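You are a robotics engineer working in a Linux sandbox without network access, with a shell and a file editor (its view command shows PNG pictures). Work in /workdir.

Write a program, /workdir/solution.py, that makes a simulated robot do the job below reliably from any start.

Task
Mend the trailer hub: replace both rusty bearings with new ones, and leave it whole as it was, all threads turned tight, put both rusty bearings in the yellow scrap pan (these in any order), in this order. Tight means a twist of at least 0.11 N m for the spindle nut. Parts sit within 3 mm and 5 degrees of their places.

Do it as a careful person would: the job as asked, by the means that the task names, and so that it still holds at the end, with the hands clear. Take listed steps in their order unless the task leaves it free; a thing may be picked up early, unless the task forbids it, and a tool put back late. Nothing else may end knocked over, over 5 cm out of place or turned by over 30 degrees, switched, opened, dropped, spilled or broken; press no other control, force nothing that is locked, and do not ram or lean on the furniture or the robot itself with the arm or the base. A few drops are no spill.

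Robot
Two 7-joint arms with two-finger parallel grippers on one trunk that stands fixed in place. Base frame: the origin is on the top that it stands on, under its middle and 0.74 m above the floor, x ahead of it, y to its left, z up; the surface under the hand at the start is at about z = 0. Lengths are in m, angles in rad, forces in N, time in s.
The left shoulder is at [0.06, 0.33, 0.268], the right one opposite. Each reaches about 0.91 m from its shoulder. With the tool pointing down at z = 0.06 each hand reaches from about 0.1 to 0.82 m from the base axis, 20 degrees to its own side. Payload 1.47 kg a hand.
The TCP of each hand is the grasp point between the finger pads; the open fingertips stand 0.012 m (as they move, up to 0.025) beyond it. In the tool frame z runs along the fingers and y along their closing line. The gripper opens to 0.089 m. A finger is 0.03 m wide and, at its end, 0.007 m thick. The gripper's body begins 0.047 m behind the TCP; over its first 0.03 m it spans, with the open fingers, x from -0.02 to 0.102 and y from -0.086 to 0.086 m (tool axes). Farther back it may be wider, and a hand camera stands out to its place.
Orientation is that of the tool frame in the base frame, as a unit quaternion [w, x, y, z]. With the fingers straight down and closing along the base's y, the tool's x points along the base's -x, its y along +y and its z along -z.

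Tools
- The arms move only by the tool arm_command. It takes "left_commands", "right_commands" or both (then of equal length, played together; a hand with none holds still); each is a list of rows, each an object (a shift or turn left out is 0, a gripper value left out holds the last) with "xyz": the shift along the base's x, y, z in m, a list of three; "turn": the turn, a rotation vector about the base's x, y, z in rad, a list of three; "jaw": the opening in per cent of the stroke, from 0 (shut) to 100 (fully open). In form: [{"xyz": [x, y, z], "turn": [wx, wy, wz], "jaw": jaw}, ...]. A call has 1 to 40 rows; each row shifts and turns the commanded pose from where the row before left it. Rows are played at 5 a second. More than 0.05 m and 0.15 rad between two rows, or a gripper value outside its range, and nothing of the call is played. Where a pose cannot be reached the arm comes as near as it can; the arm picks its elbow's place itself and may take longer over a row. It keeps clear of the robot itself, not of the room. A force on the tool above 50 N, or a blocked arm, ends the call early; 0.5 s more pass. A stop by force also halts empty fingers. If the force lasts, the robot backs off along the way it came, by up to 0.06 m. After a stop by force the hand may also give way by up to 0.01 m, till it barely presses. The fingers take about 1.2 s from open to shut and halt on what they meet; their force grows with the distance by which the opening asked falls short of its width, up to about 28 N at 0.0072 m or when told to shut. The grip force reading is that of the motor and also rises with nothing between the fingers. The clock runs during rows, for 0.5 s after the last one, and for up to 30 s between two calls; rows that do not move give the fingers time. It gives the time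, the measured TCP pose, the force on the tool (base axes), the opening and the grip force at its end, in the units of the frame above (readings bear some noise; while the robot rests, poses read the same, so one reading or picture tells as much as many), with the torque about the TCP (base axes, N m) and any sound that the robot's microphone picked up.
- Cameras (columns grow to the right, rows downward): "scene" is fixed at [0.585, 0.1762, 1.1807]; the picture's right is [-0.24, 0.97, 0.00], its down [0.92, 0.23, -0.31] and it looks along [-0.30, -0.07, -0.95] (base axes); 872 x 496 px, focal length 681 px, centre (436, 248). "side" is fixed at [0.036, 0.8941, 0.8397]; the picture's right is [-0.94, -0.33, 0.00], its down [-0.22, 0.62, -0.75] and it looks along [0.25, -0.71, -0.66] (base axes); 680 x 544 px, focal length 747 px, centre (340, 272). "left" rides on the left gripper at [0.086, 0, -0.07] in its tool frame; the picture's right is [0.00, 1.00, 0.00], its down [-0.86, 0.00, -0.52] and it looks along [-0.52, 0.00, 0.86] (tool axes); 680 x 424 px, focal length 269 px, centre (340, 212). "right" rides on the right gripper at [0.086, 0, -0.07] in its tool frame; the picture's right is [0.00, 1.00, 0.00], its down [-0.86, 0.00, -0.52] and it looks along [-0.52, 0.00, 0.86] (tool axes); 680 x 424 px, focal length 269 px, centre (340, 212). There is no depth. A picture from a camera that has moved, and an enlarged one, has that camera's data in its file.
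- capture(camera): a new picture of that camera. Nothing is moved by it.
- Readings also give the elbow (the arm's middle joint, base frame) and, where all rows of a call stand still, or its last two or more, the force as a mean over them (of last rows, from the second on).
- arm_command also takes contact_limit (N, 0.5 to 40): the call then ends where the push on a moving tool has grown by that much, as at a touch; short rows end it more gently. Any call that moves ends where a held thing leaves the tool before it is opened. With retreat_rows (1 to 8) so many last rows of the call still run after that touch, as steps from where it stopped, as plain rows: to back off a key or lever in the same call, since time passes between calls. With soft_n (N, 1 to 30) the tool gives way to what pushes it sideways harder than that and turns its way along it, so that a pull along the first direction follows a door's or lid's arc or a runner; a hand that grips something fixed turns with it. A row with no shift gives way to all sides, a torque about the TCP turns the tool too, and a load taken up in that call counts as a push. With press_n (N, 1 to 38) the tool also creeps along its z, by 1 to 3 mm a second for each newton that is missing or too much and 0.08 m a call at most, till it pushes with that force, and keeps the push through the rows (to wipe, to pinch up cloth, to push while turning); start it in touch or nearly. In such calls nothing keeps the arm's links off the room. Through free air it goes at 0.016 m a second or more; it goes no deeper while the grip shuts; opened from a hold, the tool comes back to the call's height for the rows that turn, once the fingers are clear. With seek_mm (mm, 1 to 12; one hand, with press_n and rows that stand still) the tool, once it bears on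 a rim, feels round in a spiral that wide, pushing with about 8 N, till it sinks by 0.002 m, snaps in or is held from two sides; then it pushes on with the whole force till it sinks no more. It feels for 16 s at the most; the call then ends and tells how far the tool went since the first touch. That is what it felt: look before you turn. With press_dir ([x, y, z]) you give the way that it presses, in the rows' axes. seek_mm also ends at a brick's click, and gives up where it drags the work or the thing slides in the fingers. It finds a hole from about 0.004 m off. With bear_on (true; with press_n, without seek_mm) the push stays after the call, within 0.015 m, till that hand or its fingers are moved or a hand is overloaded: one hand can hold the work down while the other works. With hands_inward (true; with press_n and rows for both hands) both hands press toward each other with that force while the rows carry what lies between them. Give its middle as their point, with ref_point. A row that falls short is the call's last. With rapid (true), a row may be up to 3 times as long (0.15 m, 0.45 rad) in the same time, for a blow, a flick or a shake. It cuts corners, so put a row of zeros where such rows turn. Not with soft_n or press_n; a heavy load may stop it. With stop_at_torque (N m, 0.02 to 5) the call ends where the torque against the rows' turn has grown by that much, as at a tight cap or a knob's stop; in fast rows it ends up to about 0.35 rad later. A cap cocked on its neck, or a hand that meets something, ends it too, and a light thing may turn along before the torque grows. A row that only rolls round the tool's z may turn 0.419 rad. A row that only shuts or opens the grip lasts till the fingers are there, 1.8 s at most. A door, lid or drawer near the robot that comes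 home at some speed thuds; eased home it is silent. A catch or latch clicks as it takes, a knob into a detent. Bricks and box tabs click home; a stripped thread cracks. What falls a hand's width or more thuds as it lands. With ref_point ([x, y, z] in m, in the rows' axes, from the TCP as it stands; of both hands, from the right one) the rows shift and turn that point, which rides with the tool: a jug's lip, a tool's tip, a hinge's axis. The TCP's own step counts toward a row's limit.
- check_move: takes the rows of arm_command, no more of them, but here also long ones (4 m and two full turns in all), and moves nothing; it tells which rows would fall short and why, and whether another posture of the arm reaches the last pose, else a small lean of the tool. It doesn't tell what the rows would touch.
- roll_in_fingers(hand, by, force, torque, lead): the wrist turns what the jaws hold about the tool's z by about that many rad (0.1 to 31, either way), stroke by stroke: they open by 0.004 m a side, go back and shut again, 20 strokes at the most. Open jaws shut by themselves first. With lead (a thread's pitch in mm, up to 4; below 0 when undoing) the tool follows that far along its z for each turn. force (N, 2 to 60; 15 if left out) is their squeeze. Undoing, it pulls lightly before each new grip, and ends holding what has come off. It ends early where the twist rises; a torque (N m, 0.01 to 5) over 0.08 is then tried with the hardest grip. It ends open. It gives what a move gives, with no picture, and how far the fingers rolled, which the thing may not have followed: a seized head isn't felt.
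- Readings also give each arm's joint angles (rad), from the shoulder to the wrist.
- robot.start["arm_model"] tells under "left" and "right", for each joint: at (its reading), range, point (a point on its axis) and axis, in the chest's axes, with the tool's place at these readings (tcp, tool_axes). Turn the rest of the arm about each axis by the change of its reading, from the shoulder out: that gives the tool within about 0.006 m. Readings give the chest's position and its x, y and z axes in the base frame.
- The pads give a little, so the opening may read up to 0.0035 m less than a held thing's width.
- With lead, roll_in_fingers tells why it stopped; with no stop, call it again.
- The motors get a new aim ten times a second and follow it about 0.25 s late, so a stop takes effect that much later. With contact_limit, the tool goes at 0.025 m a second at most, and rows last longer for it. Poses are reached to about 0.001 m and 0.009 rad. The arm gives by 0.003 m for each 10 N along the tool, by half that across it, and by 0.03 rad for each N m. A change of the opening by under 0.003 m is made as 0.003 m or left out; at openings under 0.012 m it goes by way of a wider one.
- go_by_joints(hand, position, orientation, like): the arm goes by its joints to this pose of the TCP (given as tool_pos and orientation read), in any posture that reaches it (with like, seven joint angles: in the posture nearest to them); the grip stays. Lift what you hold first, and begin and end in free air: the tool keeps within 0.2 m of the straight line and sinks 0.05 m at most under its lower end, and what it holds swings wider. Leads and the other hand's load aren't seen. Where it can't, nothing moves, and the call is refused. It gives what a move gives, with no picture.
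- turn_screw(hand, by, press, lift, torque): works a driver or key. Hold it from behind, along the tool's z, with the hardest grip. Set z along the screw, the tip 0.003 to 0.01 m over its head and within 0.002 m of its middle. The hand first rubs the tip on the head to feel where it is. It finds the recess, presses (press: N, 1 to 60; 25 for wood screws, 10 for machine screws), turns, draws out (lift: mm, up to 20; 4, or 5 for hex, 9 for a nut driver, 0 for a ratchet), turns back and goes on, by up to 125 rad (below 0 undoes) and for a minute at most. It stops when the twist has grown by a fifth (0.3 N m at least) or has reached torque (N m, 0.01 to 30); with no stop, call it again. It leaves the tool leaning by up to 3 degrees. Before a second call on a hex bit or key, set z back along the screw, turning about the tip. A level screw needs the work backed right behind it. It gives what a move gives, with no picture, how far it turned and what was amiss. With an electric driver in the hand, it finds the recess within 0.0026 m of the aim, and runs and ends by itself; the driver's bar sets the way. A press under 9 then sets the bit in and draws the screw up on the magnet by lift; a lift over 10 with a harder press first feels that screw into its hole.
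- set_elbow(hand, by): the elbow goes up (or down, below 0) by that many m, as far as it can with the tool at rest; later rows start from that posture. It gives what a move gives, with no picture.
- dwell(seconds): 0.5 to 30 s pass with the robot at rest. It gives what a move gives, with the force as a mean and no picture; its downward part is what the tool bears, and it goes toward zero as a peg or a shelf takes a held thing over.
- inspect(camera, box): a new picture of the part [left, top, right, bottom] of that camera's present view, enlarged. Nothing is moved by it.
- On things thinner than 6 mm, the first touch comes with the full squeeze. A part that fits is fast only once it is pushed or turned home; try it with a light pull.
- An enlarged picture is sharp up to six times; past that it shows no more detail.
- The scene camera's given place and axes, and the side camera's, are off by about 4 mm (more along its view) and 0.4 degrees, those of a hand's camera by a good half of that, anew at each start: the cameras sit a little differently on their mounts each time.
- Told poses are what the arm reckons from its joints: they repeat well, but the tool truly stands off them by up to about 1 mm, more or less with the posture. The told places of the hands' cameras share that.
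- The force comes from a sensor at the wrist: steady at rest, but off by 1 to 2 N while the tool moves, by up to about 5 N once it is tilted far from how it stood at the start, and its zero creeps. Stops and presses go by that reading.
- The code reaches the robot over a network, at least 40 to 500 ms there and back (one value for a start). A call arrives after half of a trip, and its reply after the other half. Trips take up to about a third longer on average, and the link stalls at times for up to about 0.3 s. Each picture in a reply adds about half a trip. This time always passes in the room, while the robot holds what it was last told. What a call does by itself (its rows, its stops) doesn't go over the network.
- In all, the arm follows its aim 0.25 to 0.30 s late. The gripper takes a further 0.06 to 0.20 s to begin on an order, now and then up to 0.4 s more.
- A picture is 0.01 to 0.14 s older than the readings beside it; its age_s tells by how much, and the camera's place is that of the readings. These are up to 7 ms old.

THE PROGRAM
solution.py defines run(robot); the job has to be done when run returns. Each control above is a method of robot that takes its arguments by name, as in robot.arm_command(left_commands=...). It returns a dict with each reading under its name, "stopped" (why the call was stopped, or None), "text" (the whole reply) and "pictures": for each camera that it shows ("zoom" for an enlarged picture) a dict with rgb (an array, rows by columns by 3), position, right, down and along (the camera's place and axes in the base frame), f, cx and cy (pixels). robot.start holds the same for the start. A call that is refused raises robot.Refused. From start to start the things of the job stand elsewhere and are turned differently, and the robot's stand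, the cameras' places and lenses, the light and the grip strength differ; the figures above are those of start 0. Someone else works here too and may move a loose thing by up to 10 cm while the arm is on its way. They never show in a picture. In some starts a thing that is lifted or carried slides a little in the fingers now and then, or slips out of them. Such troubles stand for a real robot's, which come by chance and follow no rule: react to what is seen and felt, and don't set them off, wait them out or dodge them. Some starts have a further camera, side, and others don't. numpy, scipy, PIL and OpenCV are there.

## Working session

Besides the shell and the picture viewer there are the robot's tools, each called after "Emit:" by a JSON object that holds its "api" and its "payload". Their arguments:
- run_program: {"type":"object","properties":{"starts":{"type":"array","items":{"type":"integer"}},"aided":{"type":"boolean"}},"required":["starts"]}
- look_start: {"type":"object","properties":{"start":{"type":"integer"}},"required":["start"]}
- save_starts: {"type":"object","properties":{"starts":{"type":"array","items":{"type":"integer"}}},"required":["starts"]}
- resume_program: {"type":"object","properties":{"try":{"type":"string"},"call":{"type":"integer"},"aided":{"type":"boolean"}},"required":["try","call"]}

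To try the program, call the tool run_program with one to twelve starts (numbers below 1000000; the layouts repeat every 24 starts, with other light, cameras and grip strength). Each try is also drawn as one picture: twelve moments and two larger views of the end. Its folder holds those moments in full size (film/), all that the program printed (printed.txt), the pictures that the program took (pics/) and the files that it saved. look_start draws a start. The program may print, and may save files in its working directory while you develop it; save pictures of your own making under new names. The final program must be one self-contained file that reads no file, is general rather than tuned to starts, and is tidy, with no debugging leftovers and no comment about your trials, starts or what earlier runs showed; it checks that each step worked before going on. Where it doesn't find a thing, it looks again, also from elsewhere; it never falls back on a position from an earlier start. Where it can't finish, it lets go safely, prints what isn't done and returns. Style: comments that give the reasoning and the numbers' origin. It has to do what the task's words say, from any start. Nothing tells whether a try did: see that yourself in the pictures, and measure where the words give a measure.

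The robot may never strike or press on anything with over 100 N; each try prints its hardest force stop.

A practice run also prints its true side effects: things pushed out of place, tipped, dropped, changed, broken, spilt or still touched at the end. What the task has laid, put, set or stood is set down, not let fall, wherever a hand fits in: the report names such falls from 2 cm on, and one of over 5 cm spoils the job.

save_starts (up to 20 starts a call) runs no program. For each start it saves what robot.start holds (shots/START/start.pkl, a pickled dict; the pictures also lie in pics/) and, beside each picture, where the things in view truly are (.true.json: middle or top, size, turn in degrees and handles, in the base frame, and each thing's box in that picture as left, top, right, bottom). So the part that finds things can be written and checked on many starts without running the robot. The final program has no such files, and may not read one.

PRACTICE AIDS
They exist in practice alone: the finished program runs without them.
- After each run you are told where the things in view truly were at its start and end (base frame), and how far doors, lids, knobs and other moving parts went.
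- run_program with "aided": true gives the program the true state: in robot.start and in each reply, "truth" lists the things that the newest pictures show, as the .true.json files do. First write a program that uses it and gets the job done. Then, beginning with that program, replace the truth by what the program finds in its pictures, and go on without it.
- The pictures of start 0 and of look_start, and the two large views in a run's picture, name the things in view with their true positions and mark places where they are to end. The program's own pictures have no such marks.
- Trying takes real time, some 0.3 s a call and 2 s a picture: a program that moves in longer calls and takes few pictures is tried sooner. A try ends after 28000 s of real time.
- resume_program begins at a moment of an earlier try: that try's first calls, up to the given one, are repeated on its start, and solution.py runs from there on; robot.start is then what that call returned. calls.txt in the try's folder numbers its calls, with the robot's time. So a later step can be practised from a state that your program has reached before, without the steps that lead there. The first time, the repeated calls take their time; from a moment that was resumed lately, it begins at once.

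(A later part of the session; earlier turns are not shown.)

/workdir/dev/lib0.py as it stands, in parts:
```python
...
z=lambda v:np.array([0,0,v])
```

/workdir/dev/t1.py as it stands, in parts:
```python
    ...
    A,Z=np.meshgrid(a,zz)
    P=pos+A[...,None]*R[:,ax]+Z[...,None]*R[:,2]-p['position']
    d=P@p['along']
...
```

View /workdir/pics/z.png

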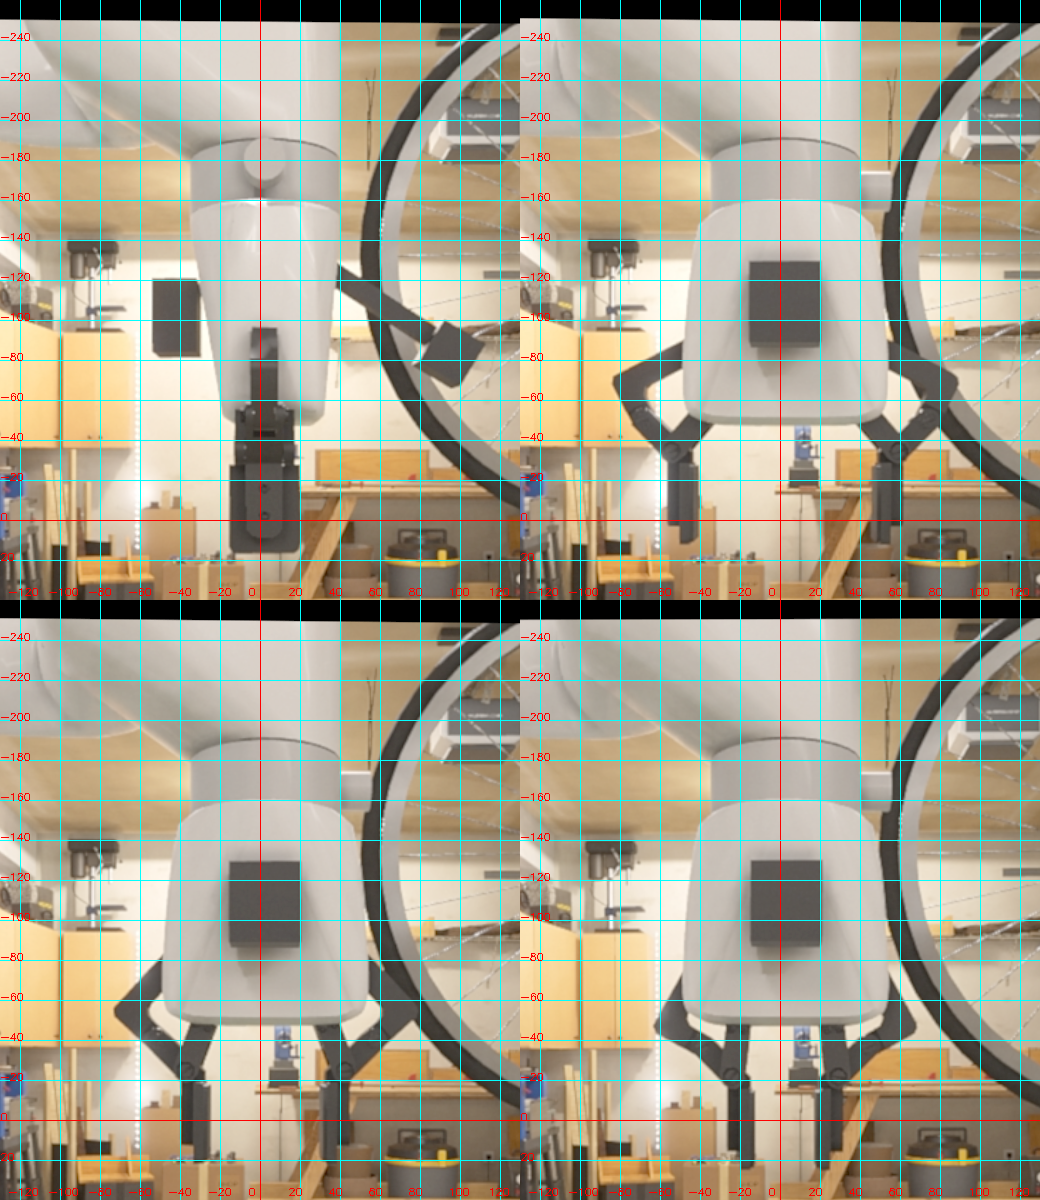

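```bash
cd /workdir; cat > dev/p1_geom.py <<'EOF'
import itertools

import cv2
import numpy as np
from scipy.spatial.transform import Rotation

MM = 0.001
UP = np.array([0.0, 0.0, 1.0])


# ---------------------------------------------------------------- poses

def unit(v):
    return v / (np.linalg.norm(v, axis=-1, keepdims=True) + 1e-12)


def turn(vector):
    return Rotation.from_rotvec(vector).as_matrix()


def turn_of(matrix):
    return Rotation.from_matrix(matrix).as_rotvec()


def wrap(angle, period=2 * np.pi):
    return (angle + period / 2) % period - period / 2


def swing(a, b):
    """The shortest rotation that takes the direction a into b."""
    axis = np.cross(a, b)
    if np.linalg.norm(axis) < 1e-9:
        axis = np.cross(a, [0.6, 0.8, 0.0]) * 1e-9
    return turn(axis / np.linalg.norm(axis) * np.arctan2(np.linalg.norm(axis), a @ b))


class Pose:
    """A rigid frame: origin p, axes as the columns of R."""

    def __init__(self, p=(0, 0, 0), R=None):
        self.p = np.array(p, float)
        self.R = np.eye(3) if R is None else np.array(R, float)

    def __matmul__(self, other):
        return Pose(self.p + self.R @ other.p, self.R @ other.R)

    def inverse(self):
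        return Pose(-self.R.T @ self.p, self.R.T)

    def to_world(self, points):
        return np.asarray(points) @ self.R.T + self.p

    def to_local(self, points):
        return (np.asarray(points) - self.p) @ self.R

    def moved(self, shift=(0, 0, 0), by=(0, 0, 0)):
        """Shifted, and turned about its own origin, both in the outer frame's axes."""
        return Pose(self.p + shift, turn(by) @ self.R)

    def raised(self, height):
        return self.moved(height * UP)

    @property
    def axis(self):
        return self.R[:, 2]

    @property
    def tilt(self):
        return float(np.arccos(np.clip(self.R[2, 2], -1, 1)))

    @property
    def yaw(self):
        x = swing(self.axis, UP) @ self.R[:, 0]
        return float(np.arctan2(x[1], x[0]))


def level_pose(p, yaw=0.0):
    return Pose(p, turn(yaw * UP))


def tool_axes(yaw, lean=0.0):
    """Fingers down, turned about the vertical, then leant about their closing line.

    The camera stands out towards yaw + pi, and a lean above 0 lifts it.
    """
    return turn(yaw * UP) @ np.diag([-1.0, 1.0, -1.0]) @ turn([0, lean, 0])


# ---------------------------------------------------------------- shapes

def box_distance(points, low, high):
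    gap = np.maximum(np.asarray(low) - points, points - np.asarray(high))
    return np.linalg.norm(np.maximum(gap, 0), axis=-1) + np.minimum(gap.max(axis=-1), 0)


def line_edge(a, b, spacing=1.5 * MM):
    """Points along a straight edge, each row as point and tangent."""
    a, b = np.array(a, float), np.array(b, float)
    n = int(np.clip(np.linalg.norm(b - a) / spacing, 2, 80))
    points = a + ((np.arange(n) + 0.5) / n)[:, None] * (b - a)
    return np.hstack([points, np.tile(unit(b - a), (n, 1))])


def loop_edge(corners, spacing=1.5 * MM):
    return np.vstack([line_edge(a, b, spacing) for a, b in zip(corners, np.roll(corners, -1, 0))])


def ring_edge(radius, z, centre=(0, 0)):
    a = np.linspace(0, 2 * np.pi, int(np.clip(4.2 * radius / MM, 12, 120)), endpoint=False)
    c, s = np.cos(a), np.sin(a)
    return np.c_[centre[0] + radius * c, centre[1] + radius * s, z + 0 * a, -s, c, 0 * a]


def wall_edges(radius, low, high, eye, centre=(0, 0)):
    """The two lines in which a cylinder's wall turns away from the eye."""
    d = eye[:2] - centre
    if np.linalg.norm(d) < 1.05 * radius:
        return []
    half = np.arccos(radius / np.linalg.norm(d))
    feet = [np.add(centre, radius * np.array([np.cos(a), np.sin(a)]))
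            for a in np.arctan2(d[1], d[0]) + np.array([-half, half])]
    return [line_edge([*foot, low], [*foot, high]) for foot in feet]


class Turned:
    """A solid of revolution about its z axis.

    profile: its section as (radius, z) in mm, the outer wall running upward.
    marks: further circles that show on it.
    """

    CELL, MARGIN = 0.2 * MM, 30 * MM

    def __init__(self, profile, marks=()):
        self.profile = np.array(profile, float) * MM
        self.radius, self.top = self.profile.max(axis=0)
        self.foot = self.profile[:, 1].min()
        circles = [c for c in [*self.profile, *np.reshape(marks, (-1, 2)) * MM] if c[0] > 0]
        self.rims = np.vstack([ring_edge(r, z) for r, z in circles])
        sides = zip(self.profile, np.roll(self.profile, -1, 0))
        self.walls = [(a[0], a[1], b[1]) for a, b in sides if a[0] == b[0] > 0 and b[1] > a[1]]
        # The signed distance is looked up in a table over (radius, z).
        self.origin = np.array([0, self.foot - self.MARGIN])
        size = ((np.array([self.radius, self.top]) + self.MARGIN - self.origin) / self.CELL).astype(int)
        solid = np.zeros(size[::-1], np.uint8)
        cv2.fillPoly(solid, [np.round((self.profile - self.origin) / self.CELL).astype(np.int32)], 1)
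        self.table = self.CELL * (cv2.distanceTransform(1 - solid, cv2.DIST_L2, 5)
                                  - np.maximum(cv2.distanceTransform(solid, cv2.DIST_L2, 5) - 1, 0))

    def distance(self, points):
        cell = np.stack([np.hypot(points[..., 0], points[..., 1]), points[..., 2] - self.origin[1]], -1) / self.CELL
        inside = np.clip(cell, 0, np.array(self.table.shape[::-1]) - 1)
        index = np.round(inside).astype(int)
        return self.table[index[..., 1], index[..., 0]] + self.CELL * np.linalg.norm(cell - inside, axis=-1)

    def edges(self, eye):
        return np.vstack([self.rims] + [line for wall in self.walls for line in wall_edges(*wall, eye)])

    def hull(self):
        """Points on the outer rims."""
        return np.vstack([ring_edge(r, z)[::3, :3] for r, low, high in self.walls for z in (low, high)]
                         + [ring_edge(r, z)[::6, :3] for r, z in self.profile if r > 0 and z in (self.foot, self.top)])


class Nut(Turned):
    """A hexagon with a bore; two of its flats face along y."""

    def __init__(self, flats, height, bore):
        r, h = flats / 2, height / 2
        super().__init__([(bore / 2, -h), (r * 1.155, -h), (r * 1.155, h), (bore / 2, h)])
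        a = np.arange(6) * np.pi / 3
        self.apothem, self.normals = r * MM, np.c_[-np.sin(a), np.cos(a), 0 * a]
        ends = [np.c_[self.radius * np.cos(a), self.radius * np.sin(a), z + 0 * a] for z in (self.foot, self.top)]
        self.corners = np.vstack(ends)
        self.rims = np.vstack([ring_edge(bore / 2 * MM, z) for z in (self.foot, self.top)]
                              + [loop_edge(end) for end in ends] + [line_edge(*pair) for pair in zip(*ends)])

    def distance(self, points):
        return np.maximum(super().distance(points), (points @ self.normals.T).max(axis=-1) - self.apothem)

    def edges(self, eye):
        return self.rims

    def hull(self):
        return self.corners


class Hub(Turned):
    """The hub body: turned, with four wheel studs on its flange, at 45 degrees to its x axis."""

    def __init__(self, profile, stud, pitch_radius):
        super().__init__(profile)
        self.stud = Turned(stud)
        self.seats = pitch_radius * MM * np.array(list(itertools.product((-1, 1), (-1, 1), (0,)))) / np.sqrt(2)

    def distance(self, points):
        folded = np.concatenate([np.abs(points[..., :2]), points[..., 2:]], -1)
        return np.minimum(super().distance(points), self.stud.distance(folded - self.seats[-1]))

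    def edges(self, eye):
        return np.vstack([super().edges(eye)] + [self.stud.edges(eye - s) + np.r_[s, 0, 0, 0] for s in self.seats])


class Slab:
    """A box that shows by its upper rim; sizes in mm."""

    def __init__(self, low, high):
        self.low, self.high = np.array(low) * MM, np.array(high) * MM
        (x0, y0, _), (x1, y1, z) = self.low, self.high
        self.rims = loop_edge(np.array([(x0, y0, z), (x1, y0, z), (x1, y1, z), (x0, y1, z)]), 3 * MM)

    def distance(self, points):
        return box_distance(points, self.low, self.high)

    def edges(self, eye):
        return self.rims

    def covers(self, points, margin=0.0):
        return box_distance(points[..., :2], self.low[:2], self.high[:2]) <= margin
EOF
cat > dev/p2_vision.py <<'EOF'


# ---------------------------------------------------------------- the hand's own shape

def tip_reach(width):
    """How far the fingertips stand beyond the TCP: they swing on 55 mm links, from 12 mm when open."""
    return np.sqrt(0.055 ** 2 - (width / 2 - 0.009) ** 2) - 0.030


def hand_boxes(width):
    """The hand as boxes (low, high) in the tool frame, measured in pictures of it; the pads come first."""
    w, t = width / 2 / MM, tip_reach(width) / MM
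    knuckle = 55 + 0.72 * w
    finger = [((-15, w, t - 9), (15, w + 7, t)),
              ((-15, w, t - 42), (15, w + 13, t - 9)),
              ((-14, w + 2, t - 54), (14, w + 26, t - 42)),
              ((-14, w + 2, t - 88), (14, knuckle, t - 54))]
    boxes = [box for low, high in finger
             for box in ((low, high), ((low[0], -high[1], low[2]), (high[0], -low[1], high[2])))]
    boxes += [((-22, -50, -85), (28, 50, -47)),       # palm
              ((-38, -50, -160), (38, 50, -85)),      # motor
              ((-56, -17, -120), (-30, 17, -82)),     # plug
              ((-45, -45, -290), (45, 45, -160)),     # wrist
              ((38, -6, -126), (80, 6, -88)),         # camera bracket
              ((74, -15, -98), (108, 15, -64))]       # camera
    return np.array(boxes) * MM


def hand_points(width):
    """Points over the hand's surface, at most 15 mm apart."""
    clouds = []
    for low, high in hand_boxes(width):
        grid = np.array(list(itertools.product(*[np.linspace(a, b, 2 + int((b - a) / 0.0149))
                                                 for a, b in zip(low, high)])))
        clouds.append(grid[box_distance(grid, low, high) > -1e-6])
    return np.vstack(clouds)


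# ---------------------------------------------------------------- pictures

def lookup(image, uv):
    flat = uv.reshape(-1, 2).astype(np.float32)
    padded = np.resize(flat, (len(flat) // 1000 + 1, 1000, 2))
    values = cv2.remap(image, padded, None, cv2.INTER_LINEAR, borderMode=cv2.BORDER_CONSTANT)
    return values.reshape(-1, image.shape[2])[:len(flat)].reshape(*uv.shape[:-1], -1)


class Mount:
    """How a camera truly sits, as a shift and turn in its own axes, with what is still unsure of it."""

    def __init__(self, shift, tilt):
        self.error = np.zeros(6)
        self.covariance = np.diag([shift] * 3 + [tilt] * 3) ** 2


class View:
    """One picture with its camera, and the hand that may stand in front of it."""

    def __init__(self, picture, mount, tool=None, width=None):
        self.rgb, self.f = picture["rgb"], picture["f"]
        self.centre = np.array([picture["cx"], picture["cy"]]) - 0.5
        axes = np.column_stack([picture["right"], picture["down"], picture["along"]])
        self.told = Pose(picture["position"], Rotation.from_matrix(axes).as_matrix())
        self.mount, self.tool, self.width = mount, tool, width
        self.size = np.array(self.rgb.shape[1::-1])
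        self.fields = {}

    def camera(self, error=None):
        error = self.mount.error if error is None else error
        return self.told @ Pose(error[:3], turn(error[3:]))

    def project(self, points, error=None):
        local = self.camera(error).to_local(points)
        return self.centre + self.f * local[..., :2] / np.maximum(local[..., 2:], 1e-3)

    def on_plane(self, uv, z):
        camera = self.camera()
        rays = np.concatenate([(uv - self.centre) / self.f, np.ones_like(uv[..., :1])], -1) @ camera.R.T
        return camera.p + rays * (z - camera.p[2]) / np.minimum(rays[..., 2:], -1e-3)

    def pixels_per_metre(self, point):
        return self.f / max(self.camera().to_local(point)[2], 0.02)

    def shows(self, points):
        """Whether points lie in the picture and not behind the hand's own fingers."""
        uv = self.project(points)
        seen = np.all((uv > 3) & (uv < self.size - 4), axis=-1)
        if self.tool is not None:
            eye = self.tool.to_local(self.camera().p)
            rays = self.tool.to_local(points) - eye + 1e-9
            for low, high in hand_boxes(self.width)[:9]:
                a, b = (low - eye) / rays, (high - eye) / rays
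                enter = np.minimum(a, b).max(axis=-1)
                seen &= ~((enter < np.maximum(a, b).min(axis=-1)) & (enter > 0) & (enter < 0.97))
        return seen

    def thin_edges(self):
        """Edges one pixel wide, as their direction at twice its angle, so that light and dark sides count alike."""
        image = cv2.GaussianBlur(np.log(self.rgb.astype(np.float32) + 30), (0, 0), 1.2)
        gx, gy = cv2.Scharr(image, -1, 1, 0) / 32, cv2.Scharr(image, -1, 0, 1) / 32
        field = np.dstack([(gx * gx - gy * gy).sum(2), 2 * (gx * gy).sum(2)])
        power = np.linalg.norm(field, axis=2, keepdims=True)
        angle = np.arctan2(field[..., 1], field[..., 0]) / 2
        across = np.dstack([np.cos(angle), np.sin(angle)])
        grid = np.dstack(np.meshgrid(*map(np.arange, self.size)))
        ridge = (power >= lookup(power, grid + across)) & (power > lookup(power, grid - across))
        # An edge counts by half where it is five times as steep as the picture's grain.
        grain = max(25 * np.percentile(power, 35), 0.008 ** 2)
        return (ridge * field / (power + grain)).astype(np.float32)

    def edge_field(self, blur):
        """The thin edges spread by so many pixels, scaled so that a clear straight edge peaks near 1."""
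        blur = round(max(blur, 0.7), 1)
        if not self.fields:
            self.fields[0] = self.thin_edges()
        if blur not in self.fields:
            self.fields[blur] = cv2.GaussianBlur(self.fields[0], (0, 0), blur) * np.float32(blur * 2.5)
        return self.fields[blur]

    def normals(self, edges):
        """Unit normals in the picture of edge points given as rows of point and tangent."""
        along = unit(self.project(edges[:, :3] + 1e-4 * edges[:, 3:]) - self.project(edges[:, :3]))
        return np.c_[-along[:, 1], along[:, 0]]

    def response(self, uv, normals, blur):
        doubled = np.c_[normals[:, 0] ** 2 - normals[:, 1] ** 2, 2 * normals[:, 0] * normals[:, 1]]
        return (lookup(self.edge_field(blur), uv) * doubled).sum(-1)


RAY_STEPS = np.cumsum(np.minimum(0.4 * 1.12 ** np.arange(60), 3.0)) * MM


def unhidden(points, eye, bodies):
    """Whether the lines from points to the eye pass all (shape, pose) bodies."""
    rays = points[:, None] + RAY_STEPS[:, None] * unit(eye - points)[:, None]
    free = np.ones(len(points), bool)
    for shape, pose in bodies:
        free[free] = shape.distance(pose.to_local(rays[free])).min(axis=1) > -0.25 * MM
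    return free


def seen_edges(view, shape, pose, others=()):
    """The edge points of a shape, in its own frame, that a view should show."""
    eye = view.camera().p
    edges = shape.edges(pose.to_local(eye))
    edges = edges[view.shows(pose.to_world(edges[:, :3]))]
    return edges[unhidden(pose.to_world(edges[:, :3]), eye, [(shape, pose), *others])]


def placed(edges, pose):
    return np.hstack([pose.to_world(edges[:, :3]), edges[:, 3:] @ pose.R.T])


def match(views, shape, pose, others=(), slack=0.25 * MM):
    """The share of a shape's visible outline that lies on edges, in the view where it is least."""
    shares = []
    for view in views:
        edges = placed(seen_edges(view, shape, pose, others), pose)
        if len(edges) > 25:
            blur = max(slack * view.pixels_per_metre(pose.p), 1.0)
            shares.append(np.clip(view.response(view.project(edges[:, :3]), view.normals(edges), blur), 0, 1).mean())
    return float(min(shares, default=0.0))


def fit(views, shape, pose, spread, others=(), windows=(1.5, 0.8, 0.4, 0.2), calibrate=False):
    """Pull a shape's outline onto the pictures' edges, in ever narrower windows (mm).

    spread: how far the pose may be off, as three shifts and three turns in the base axes.
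    With calibrate, the mount of the views' camera is refined along with the pose.
    """
    mount = views[0].mount
    size = 12 if calibrate else 6
    prior = np.zeros((12, 12))
    prior[:6, :6] = np.diag(1 / np.maximum(spread, 1e-6) ** 2)
    prior[6:, 6:] = np.linalg.inv(mount.covariance)
    prior, state = prior[:size, :size], np.zeros(size)
    stiffness = prior

    def pixels(view, edges, x):
        error = mount.error + x[6:] if calibrate else None
        return view.project(pose.moved(x[:3], x[3:6]).to_world(edges[:, :3]), error)

    for window in windows:
        now = pose.moved(state[:3], state[3:6])
        tracks = []
        for view in views:
            edges = seen_edges(view, shape, now, others)
            if len(edges):
                normals, uv = view.normals(placed(edges, now)), pixels(view, edges, state)
                slopes = np.column_stack([((pixels(view, edges, state + 1e-5 * e) - uv) * normals).sum(1) / 1e-5
                                          for e in np.eye(size)])
                tracks.append((view, edges, normals, slopes, max(window * MM * view.pixels_per_metre(now.p), 0.8)))
        for _ in range(6):
            stiffness, pull = prior.copy(), -prior @ state
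            for view, edges, normals, slopes, reach in tracks:
                offsets = np.arange(-3 * reach, 3 * reach + 0.01, min(reach / 2, 1.0))[:, None]
                found = view.response(pixels(view, edges, state) + offsets[..., None] * normals, normals, 0.7)
                found = np.maximum(found, 0) ** 2 * np.exp(-0.5 * (offsets / reach) ** 2) * (offsets[1] - offsets[0])
                total = found.sum(0) + 1e-9
                # Neighbouring points share their errors, so each counts as if it were off by 3 pixels.
                weight = total / (total + 0.3) / 3.0 ** 2
                stiffness += slopes.T @ (slopes * weight[:, None])
                pull += slopes.T @ (weight * (found * offsets).sum(0) / total)
            state += 1.4 * np.linalg.solve(stiffness, pull)
    if calibrate:
        mount.error = mount.error + state[6:]
        mount.covariance = np.linalg.inv(stiffness)[6:, 6:]
    return pose.moved(state[:3], state[3:6])


def scan(view, shape, pose, shifts, slack, others=()):
    """How well the outline of a shape matches at each of many shifts from a pose."""
    edges = placed(seen_edges(view, shape, pose, others), pose)
    if len(edges) < 25:
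        return np.zeros(len(shifts))
    edges = edges[np.linspace(0, len(edges) - 1, min(len(edges), 150)).astype(int)]
    uv = view.project(edges[:, :3] + shifts[:, None])
    found = view.response(uv, view.normals(edges), slack * view.pixels_per_metre(pose.p))
    return np.clip(found, -0.5, 1).mean(axis=1)


def square_grid(reach, step):
    line = np.arange(-round(reach / step), round(reach / step) + 1) * step
    return np.array(list(itertools.product(line, line, [0.0])))


def best_shift(views, shape, pose, reach, others=()):
    """The pose, shifted in the level to where its outline matches best."""
    shifts = square_grid(reach, 1 * MM)
    scores = sum(scan(view, shape, pose, shifts, 0.6 * MM, others) for view in views)
    return pose.moved(shifts[np.argmax(scores)])
EOF
cat > dev/tools.py <<'EOF'
import json,glob,sys,pickle
from PIL import Image
np.set_printoptions(precision=4, suppress=True, linewidth=170)
def loadpic(f):
    d=json.load(open(f[:-4]+'.json')); d['rgb']=np.array(Image.open(f).convert('RGB')); return d
def draw(view,bodies,others=(),gamma=0.7,scale=1,colour=(0,255,0)):
    im=(255*(view.rgb/255.)**gamma).astype('u1')
    im=cv2.resize(im,None,fx=scale,fy=scale,interpolation=cv2.INTER_CUBIC)
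    for sh,po in bodies:
        e=seen_edges(view,sh,po,list(others)+[b for b in bodies if b[0] is not sh])
        for u,v in (view.project(po.to_world(e[:,:3]))+.5)*scale-.5:
            cv2.circle(im,(int(u*16),int(v*16)),10,colour,-1,cv2.LINE_AA,4)
    return im
def sheet(ims,cols,f='pics/z.png',maxw=2000):
    h=max(i.shape[0] for i in ims); w=max(i.shape[1] for i in ims)
    W=np.zeros((h*((len(ims)+cols-1)//cols),w*cols,3),'u1')
    for j,i in enumerate(ims): W[(j//cols)*h:(j//cols)*h+i.shape[0],(j%cols)*w:(j%cols)*w+i.shape[1]]=i
    if W.shape[1]>maxw: W=cv2.resize(W,None,fx=maxw/W.shape[1],fy=maxw/W.shape[1],interpolation=cv2.INTER_AREA)
    cv2.imwrite(f,W[...,::-1])
EOF
cat > dev/t2.py <<'EOF'
for f in ('p1_geom','p2_vision','tools'): exec(open(f'dev/{f}.py').read())
# side views rectified onto the plane through the spindle
def rect(f,z0,z1,s=8):
    v=View(loadpic(f),Mount(1,1)); H=np.array([0.24,0.25,0]); c=v.camera().p
    d=unit((H-c)*[1,1,0]); t=np.array([-d[1],d[0],0])
    a=np.arange(-60,60,1/s)/1000; zz=np.arange(z1,z0,-1/s)/1000
    A,Z=np.meshgrid(a,zz); im=lookup(v.rgb,v.project(H+A[...,None]*t+Z[...,None]*UP))
    im=np.ascontiguousarray((255*(im/255.)**0.7).astype('u1'))
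    for x in range(-60,60,10): cv2.line(im,((x+60)*s,0),((x+60)*s,12),(0,255,255)); cv2.putText(im,str(x),((x+60)*s-8,24),0,.4,(0,255,255))
    for y in range(z0+5-z0%5,z1,5): cv2.line(im,(0,(z1-y)*s),(20,(z1-y)*s),(0,255,255)); cv2.putText(im,str(y),(22,(z1-y)*s+4),0,.4,(0,255,255))
    return im
d='runs/010_start1/pics/'
sheet([rect(d+'161_zoom.png',65,165),rect(d+'235_zoom.png',15,115),rect(d+'211_zoom.png',65,165),rect(d+'169_zoom.png',135,235)],2)
EOF
python3 dev/t2.py
```

```text
(no output)
```

View /workdir/pics/z.png

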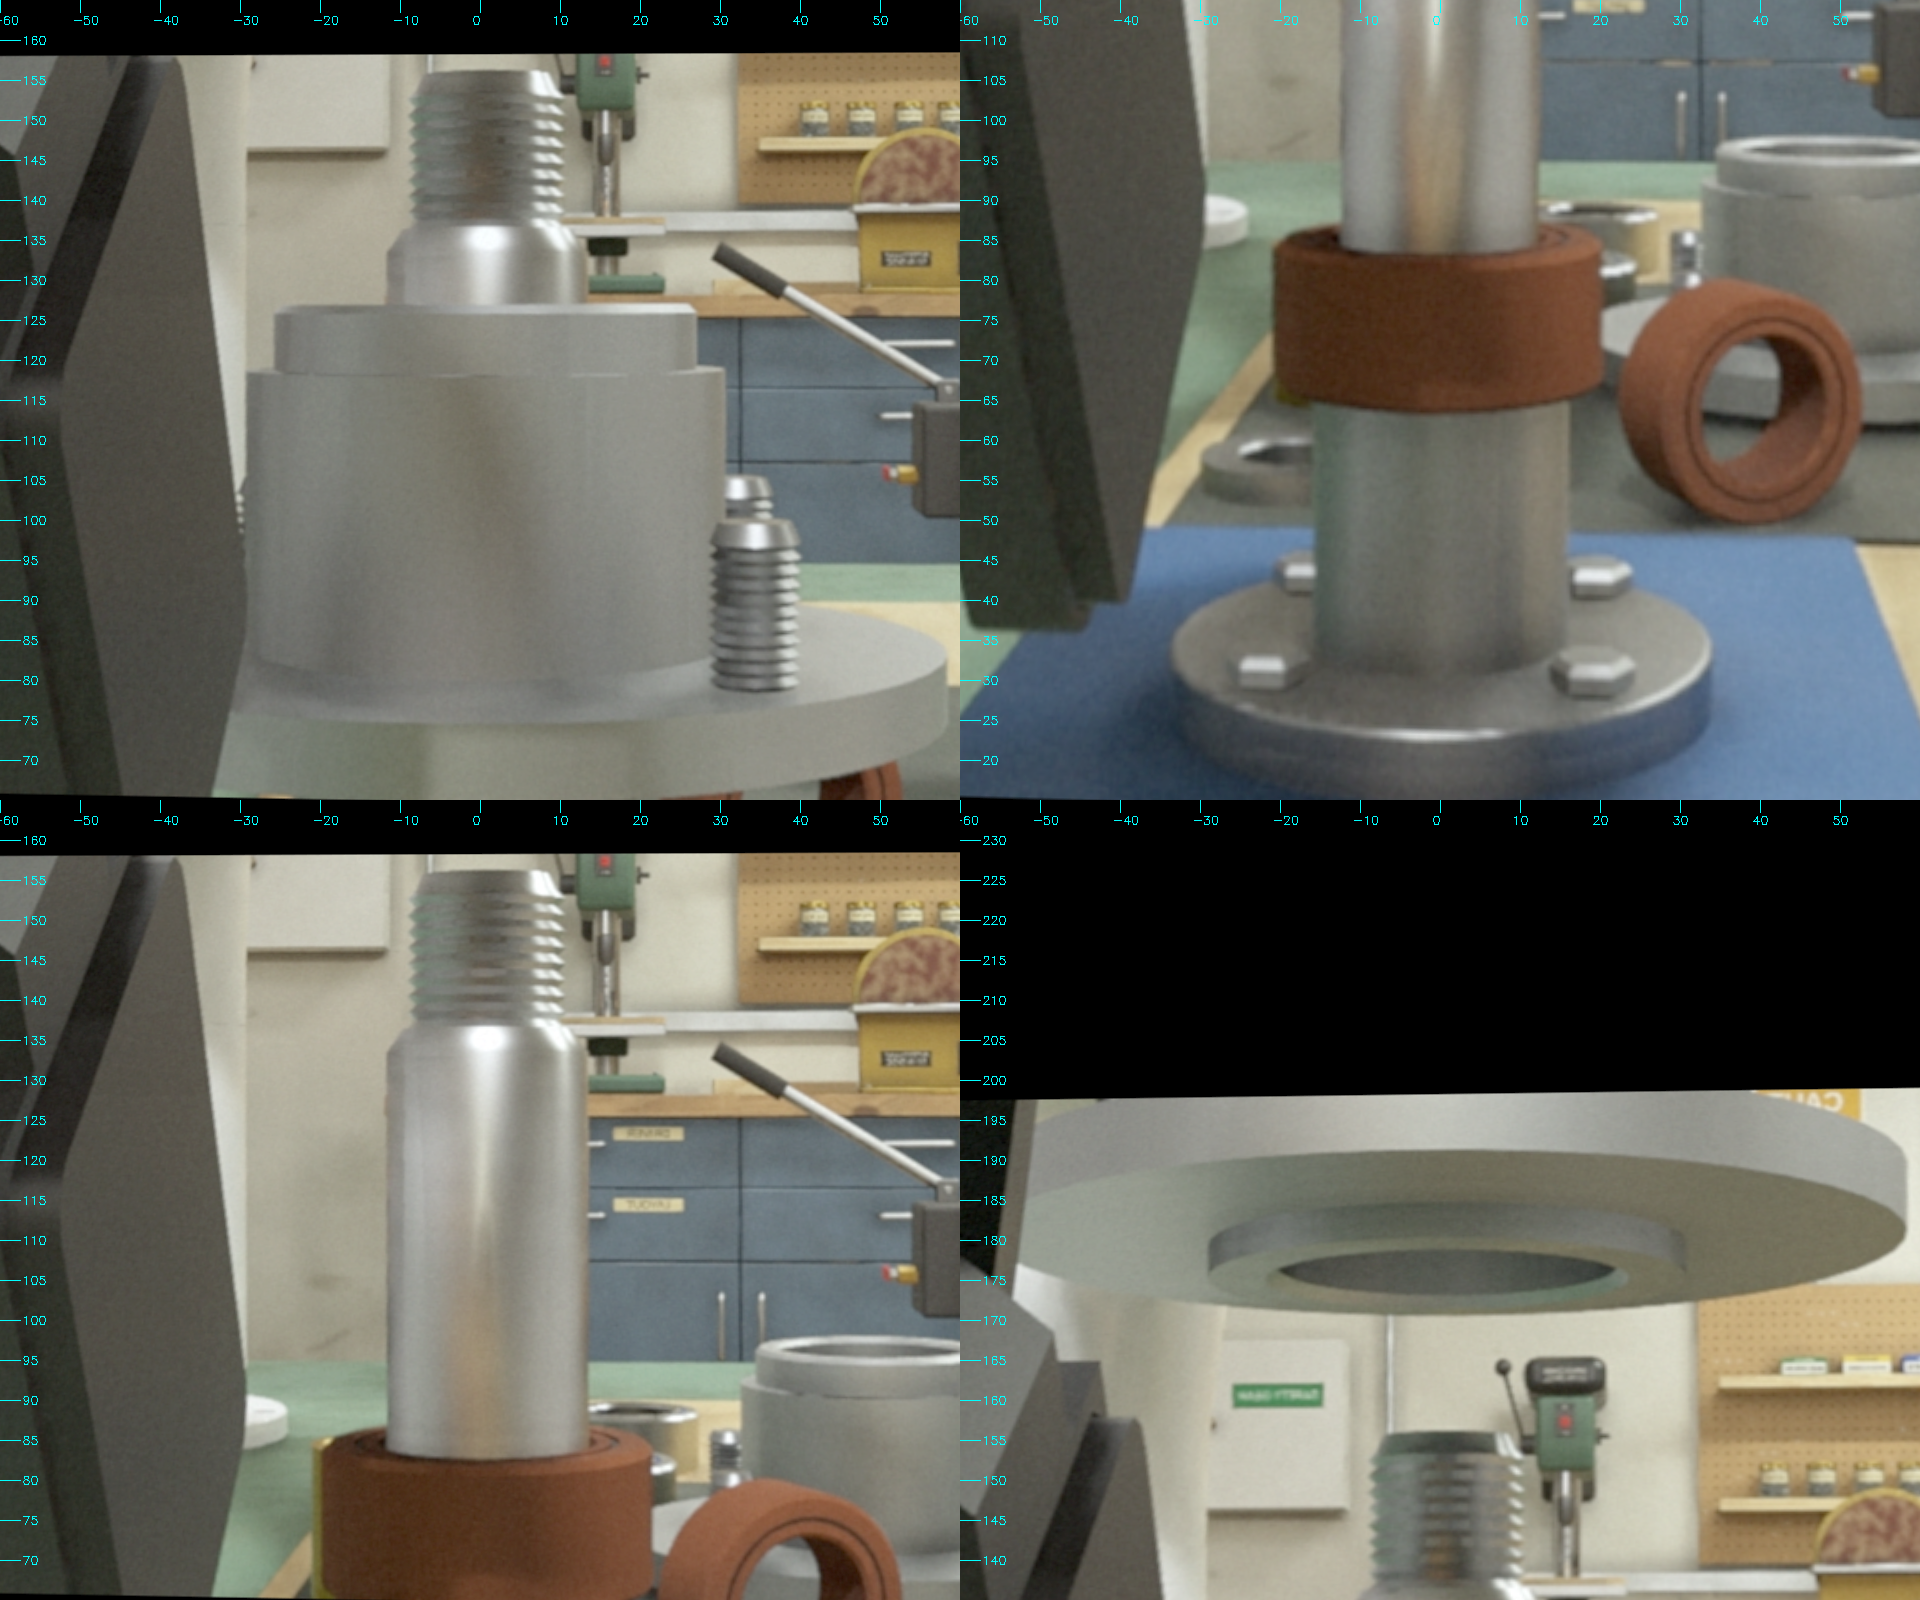

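```bash
cd /workdir; ls; ls dev runs; cat dev/p1_geom.py
```

```text
dev
pics
runs
shots
solution.py
start0
dev:
e1.py
e2.py
e3.py
e4.py
e5.py
e6.py
e7.py
e8.py
e9.py
lib0.py
mont.py
p1_geom.py
p2_vision.py
t1.py
t2.py
tools.py

runs:
003_start4
004_start1
005_start1
006_start1
007_start1
008_start1
009_start1
010_start1
011_start0
012_start0
013_start0
014_start0
015_start4
import itertools

import cv2
import numpy as np
from scipy.spatial.transform import Rotation

MM = 0.001
UP = np.array([0.0, 0.0, 1.0])


# ---------------------------------------------------------------- poses

def unit(v):
    return v / (np.linalg.norm(v, axis=-1, keepdims=True) + 1e-12)


def turn(vector):
    return Rotation.from_rotvec(vector).as_matrix()


def turn_of(matrix):
    return Rotation.from_matrix(matrix).as_rotvec()


def wrap(angle, period=2 * np.pi):
    return (angle + period / 2) % period - period / 2


def swing(a, b):
    """The shortest rotation that takes the direction a into b."""
    axis = np.cross(a, b)
    if np.linalg.norm(axis) < 1e-9:
        axis = np.cross(a, [0.6, 0.8, 0.0]) * 1e-9
    return turn(axis / np.linalg.norm(axis) * np.arctan2(np.linalg.norm(axis), a @ b))


class Pose:
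    """A rigid frame: origin p, axes as the columns of R."""

    def __init__(self, p=(0, 0, 0), R=None):
        self.p = np.array(p, float)
        self.R = np.eye(3) if R is None else np.array(R, float)

    def __matmul__(self, other):
        return Pose(self.p + self.R @ other.p, self.R @ other.R)

    def inverse(self):
        return Pose(-self.R.T @ self.p, self.R.T)

    def to_world(self, points):
        return np.asarray(points) @ self.R.T + self.p

    def to_local(self, points):
        return (np.asarray(points) - self.p) @ self.R

    def moved(self, shift=(0, 0, 0), by=(0, 0, 0)):
        """Shifted, and turned about its own origin, both in the outer frame's axes."""
        return Pose(self.p + shift, turn(by) @ self.R)

    def raised(self, height):
        return self.moved(height * UP)

    @property
    def axis(self):
        return self.R[:, 2]

    @property
    def tilt(self):
        return float(np.arccos(np.clip(self.R[2, 2], -1, 1)))

    @property
    def yaw(self):
        x = swing(self.axis, UP) @ self.R[:, 0]
        return float(np.arctan2(x[1], x[0]))


def level_pose(p, yaw=0.0):
    return Pose(p, turn(yaw * UP))


def tool_axes(yaw, lean=0.0):
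    """Fingers down, turned about the vertical, then leant about their closing line.

    The camera stands out towards yaw + pi, and a lean above 0 lifts it.
    """
    return turn(yaw * UP) @ np.diag([-1.0, 1.0, -1.0]) @ turn([0, lean, 0])


# ---------------------------------------------------------------- shapes

def box_distance(points, low, high):
    gap = np.maximum(np.asarray(low) - points, points - np.asarray(high))
    return np.linalg.norm(np.maximum(gap, 0), axis=-1) + np.minimum(gap.max(axis=-1), 0)


def line_edge(a, b, spacing=1.5 * MM):
    """Points along a straight edge, each row as point and tangent."""
    a, b = np.array(a, float), np.array(b, float)
    n = int(np.clip(np.linalg.norm(b - a) / spacing, 2, 80))
    points = a + ((np.arange(n) + 0.5) / n)[:, None] * (b - a)
    return np.hstack([points, np.tile(unit(b - a), (n, 1))])


def loop_edge(corners, spacing=1.5 * MM):
    return np.vstack([line_edge(a, b, spacing) for a, b in zip(corners, np.roll(corners, -1, 0))])


def ring_edge(radius, z, centre=(0, 0)):
    a = np.linspace(0, 2 * np.pi, int(np.clip(4.2 * radius / MM, 12, 120)), endpoint=False)
    c, s = np.cos(a), np.sin(a)
    return np.c_[centre[0] + radius * c, centre[1] + radius * s, z + 0 * a, -s, c, 0 * a]


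def wall_edges(radius, low, high, eye, centre=(0, 0)):
    """The two lines in which a cylinder's wall turns away from the eye."""
    d = eye[:2] - centre
    if np.linalg.norm(d) < 1.05 * radius:
        return []
    half = np.arccos(radius / np.linalg.norm(d))
    feet = [np.add(centre, radius * np.array([np.cos(a), np.sin(a)]))
            for a in np.arctan2(d[1], d[0]) + np.array([-half, half])]
    return [line_edge([*foot, low], [*foot, high]) for foot in feet]


class Turned:
    """A solid of revolution about its z axis.

    profile: its section as (radius, z) in mm, the outer wall running upward.
    marks: further circles that show on it.
    """

    CELL, MARGIN = 0.2 * MM, 30 * MM

    def __init__(self, profile, marks=()):
        self.profile = np.array(profile, float) * MM
        self.radius, self.top = self.profile.max(axis=0)
        self.foot = self.profile[:, 1].min()
        circles = [c for c in [*self.profile, *np.reshape(marks, (-1, 2)) * MM] if c[0] > 0]
        self.rims = np.vstack([ring_edge(r, z) for r, z in circles])
        sides = zip(self.profile, np.roll(self.profile, -1, 0))
        self.walls = [(a[0], a[1], b[1]) for a, b in sides if a[0] == b[0] > 0 and b[1] > a[1]]
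        # The signed distance is looked up in a table over (radius, z).
        self.origin = np.array([0, self.foot - self.MARGIN])
        size = ((np.array([self.radius, self.top]) + self.MARGIN - self.origin) / self.CELL).astype(int)
        solid = np.zeros(size[::-1], np.uint8)
        cv2.fillPoly(solid, [np.round((self.profile - self.origin) / self.CELL).astype(np.int32)], 1)
        self.table = self.CELL * (cv2.distanceTransform(1 - solid, cv2.DIST_L2, 5)
                                  - np.maximum(cv2.distanceTransform(solid, cv2.DIST_L2, 5) - 1, 0))

    def distance(self, points):
        cell = np.stack([np.hypot(points[..., 0], points[..., 1]), points[..., 2] - self.origin[1]], -1) / self.CELL
        inside = np.clip(cell, 0, np.array(self.table.shape[::-1]) - 1)
        index = np.round(inside).astype(int)
        return self.table[index[..., 1], index[..., 0]] + self.CELL * np.linalg.norm(cell - inside, axis=-1)

    def edges(self, eye):
        return np.vstack([self.rims] + [line for wall in self.walls for line in wall_edges(*wall, eye)])

    def hull(self):
        """Points on the outer rims."""
        return np.vstack([ring_edge(r, z)[::3, :3] for r, low, high in self.walls for z in (low, high)]
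                         + [ring_edge(r, z)[::6, :3] for r, z in self.profile if r > 0 and z in (self.foot, self.top)])


class Nut(Turned):
    """A hexagon with a bore; two of its flats face along y."""

    def __init__(self, flats, height, bore):
        r, h = flats / 2, height / 2
        super().__init__([(bore / 2, -h), (r * 1.155, -h), (r * 1.155, h), (bore / 2, h)])
        a = np.arange(6) * np.pi / 3
        self.apothem, self.normals = r * MM, np.c_[-np.sin(a), np.cos(a), 0 * a]
        ends = [np.c_[self.radius * np.cos(a), self.radius * np.sin(a), z + 0 * a] for z in (self.foot, self.top)]
        self.corners = np.vstack(ends)
        self.rims = np.vstack([ring_edge(bore / 2 * MM, z) for z in (self.foot, self.top)]
                              + [loop_edge(end) for end in ends] + [line_edge(*pair) for pair in zip(*ends)])

    def distance(self, points):
        return np.maximum(super().distance(points), (points @ self.normals.T).max(axis=-1) - self.apothem)

    def edges(self, eye):
        return self.rims

    def hull(self):
        return self.corners


class Hub(Turned):
    """The hub body: turned, with four wheel studs on its flange, at 45 degrees to its x axis."""

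    def __init__(self, profile, stud, pitch_radius):
        super().__init__(profile)
        self.stud = Turned(stud)
        self.seats = pitch_radius * MM * np.array(list(itertools.product((-1, 1), (-1, 1), (0,)))) / np.sqrt(2)

    def distance(self, points):
        folded = np.concatenate([np.abs(points[..., :2]), points[..., 2:]], -1)
        return np.minimum(super().distance(points), self.stud.distance(folded - self.seats[-1]))

    def edges(self, eye):
        return np.vstack([super().edges(eye)] + [self.stud.edges(eye - s) + np.r_[s, 0, 0, 0] for s in self.seats])


class Slab:
    """A box that shows by its upper rim; sizes in mm."""

    def __init__(self, low, high):
        self.low, self.high = np.array(low) * MM, np.array(high) * MM
        (x0, y0, _), (x1, y1, z) = self.low, self.high
        self.rims = loop_edge(np.array([(x0, y0, z), (x1, y0, z), (x1, y1, z), (x0, y1, z)]), 3 * MM)

    def distance(self, points):
        return box_distance(points, self.low, self.high)

    def edges(self, eye):
        return self.rims

    def covers(self, points, margin=0.0):
        return box_distance(points[..., :2], self.low[:2], self.high[:2]) <= margin
```

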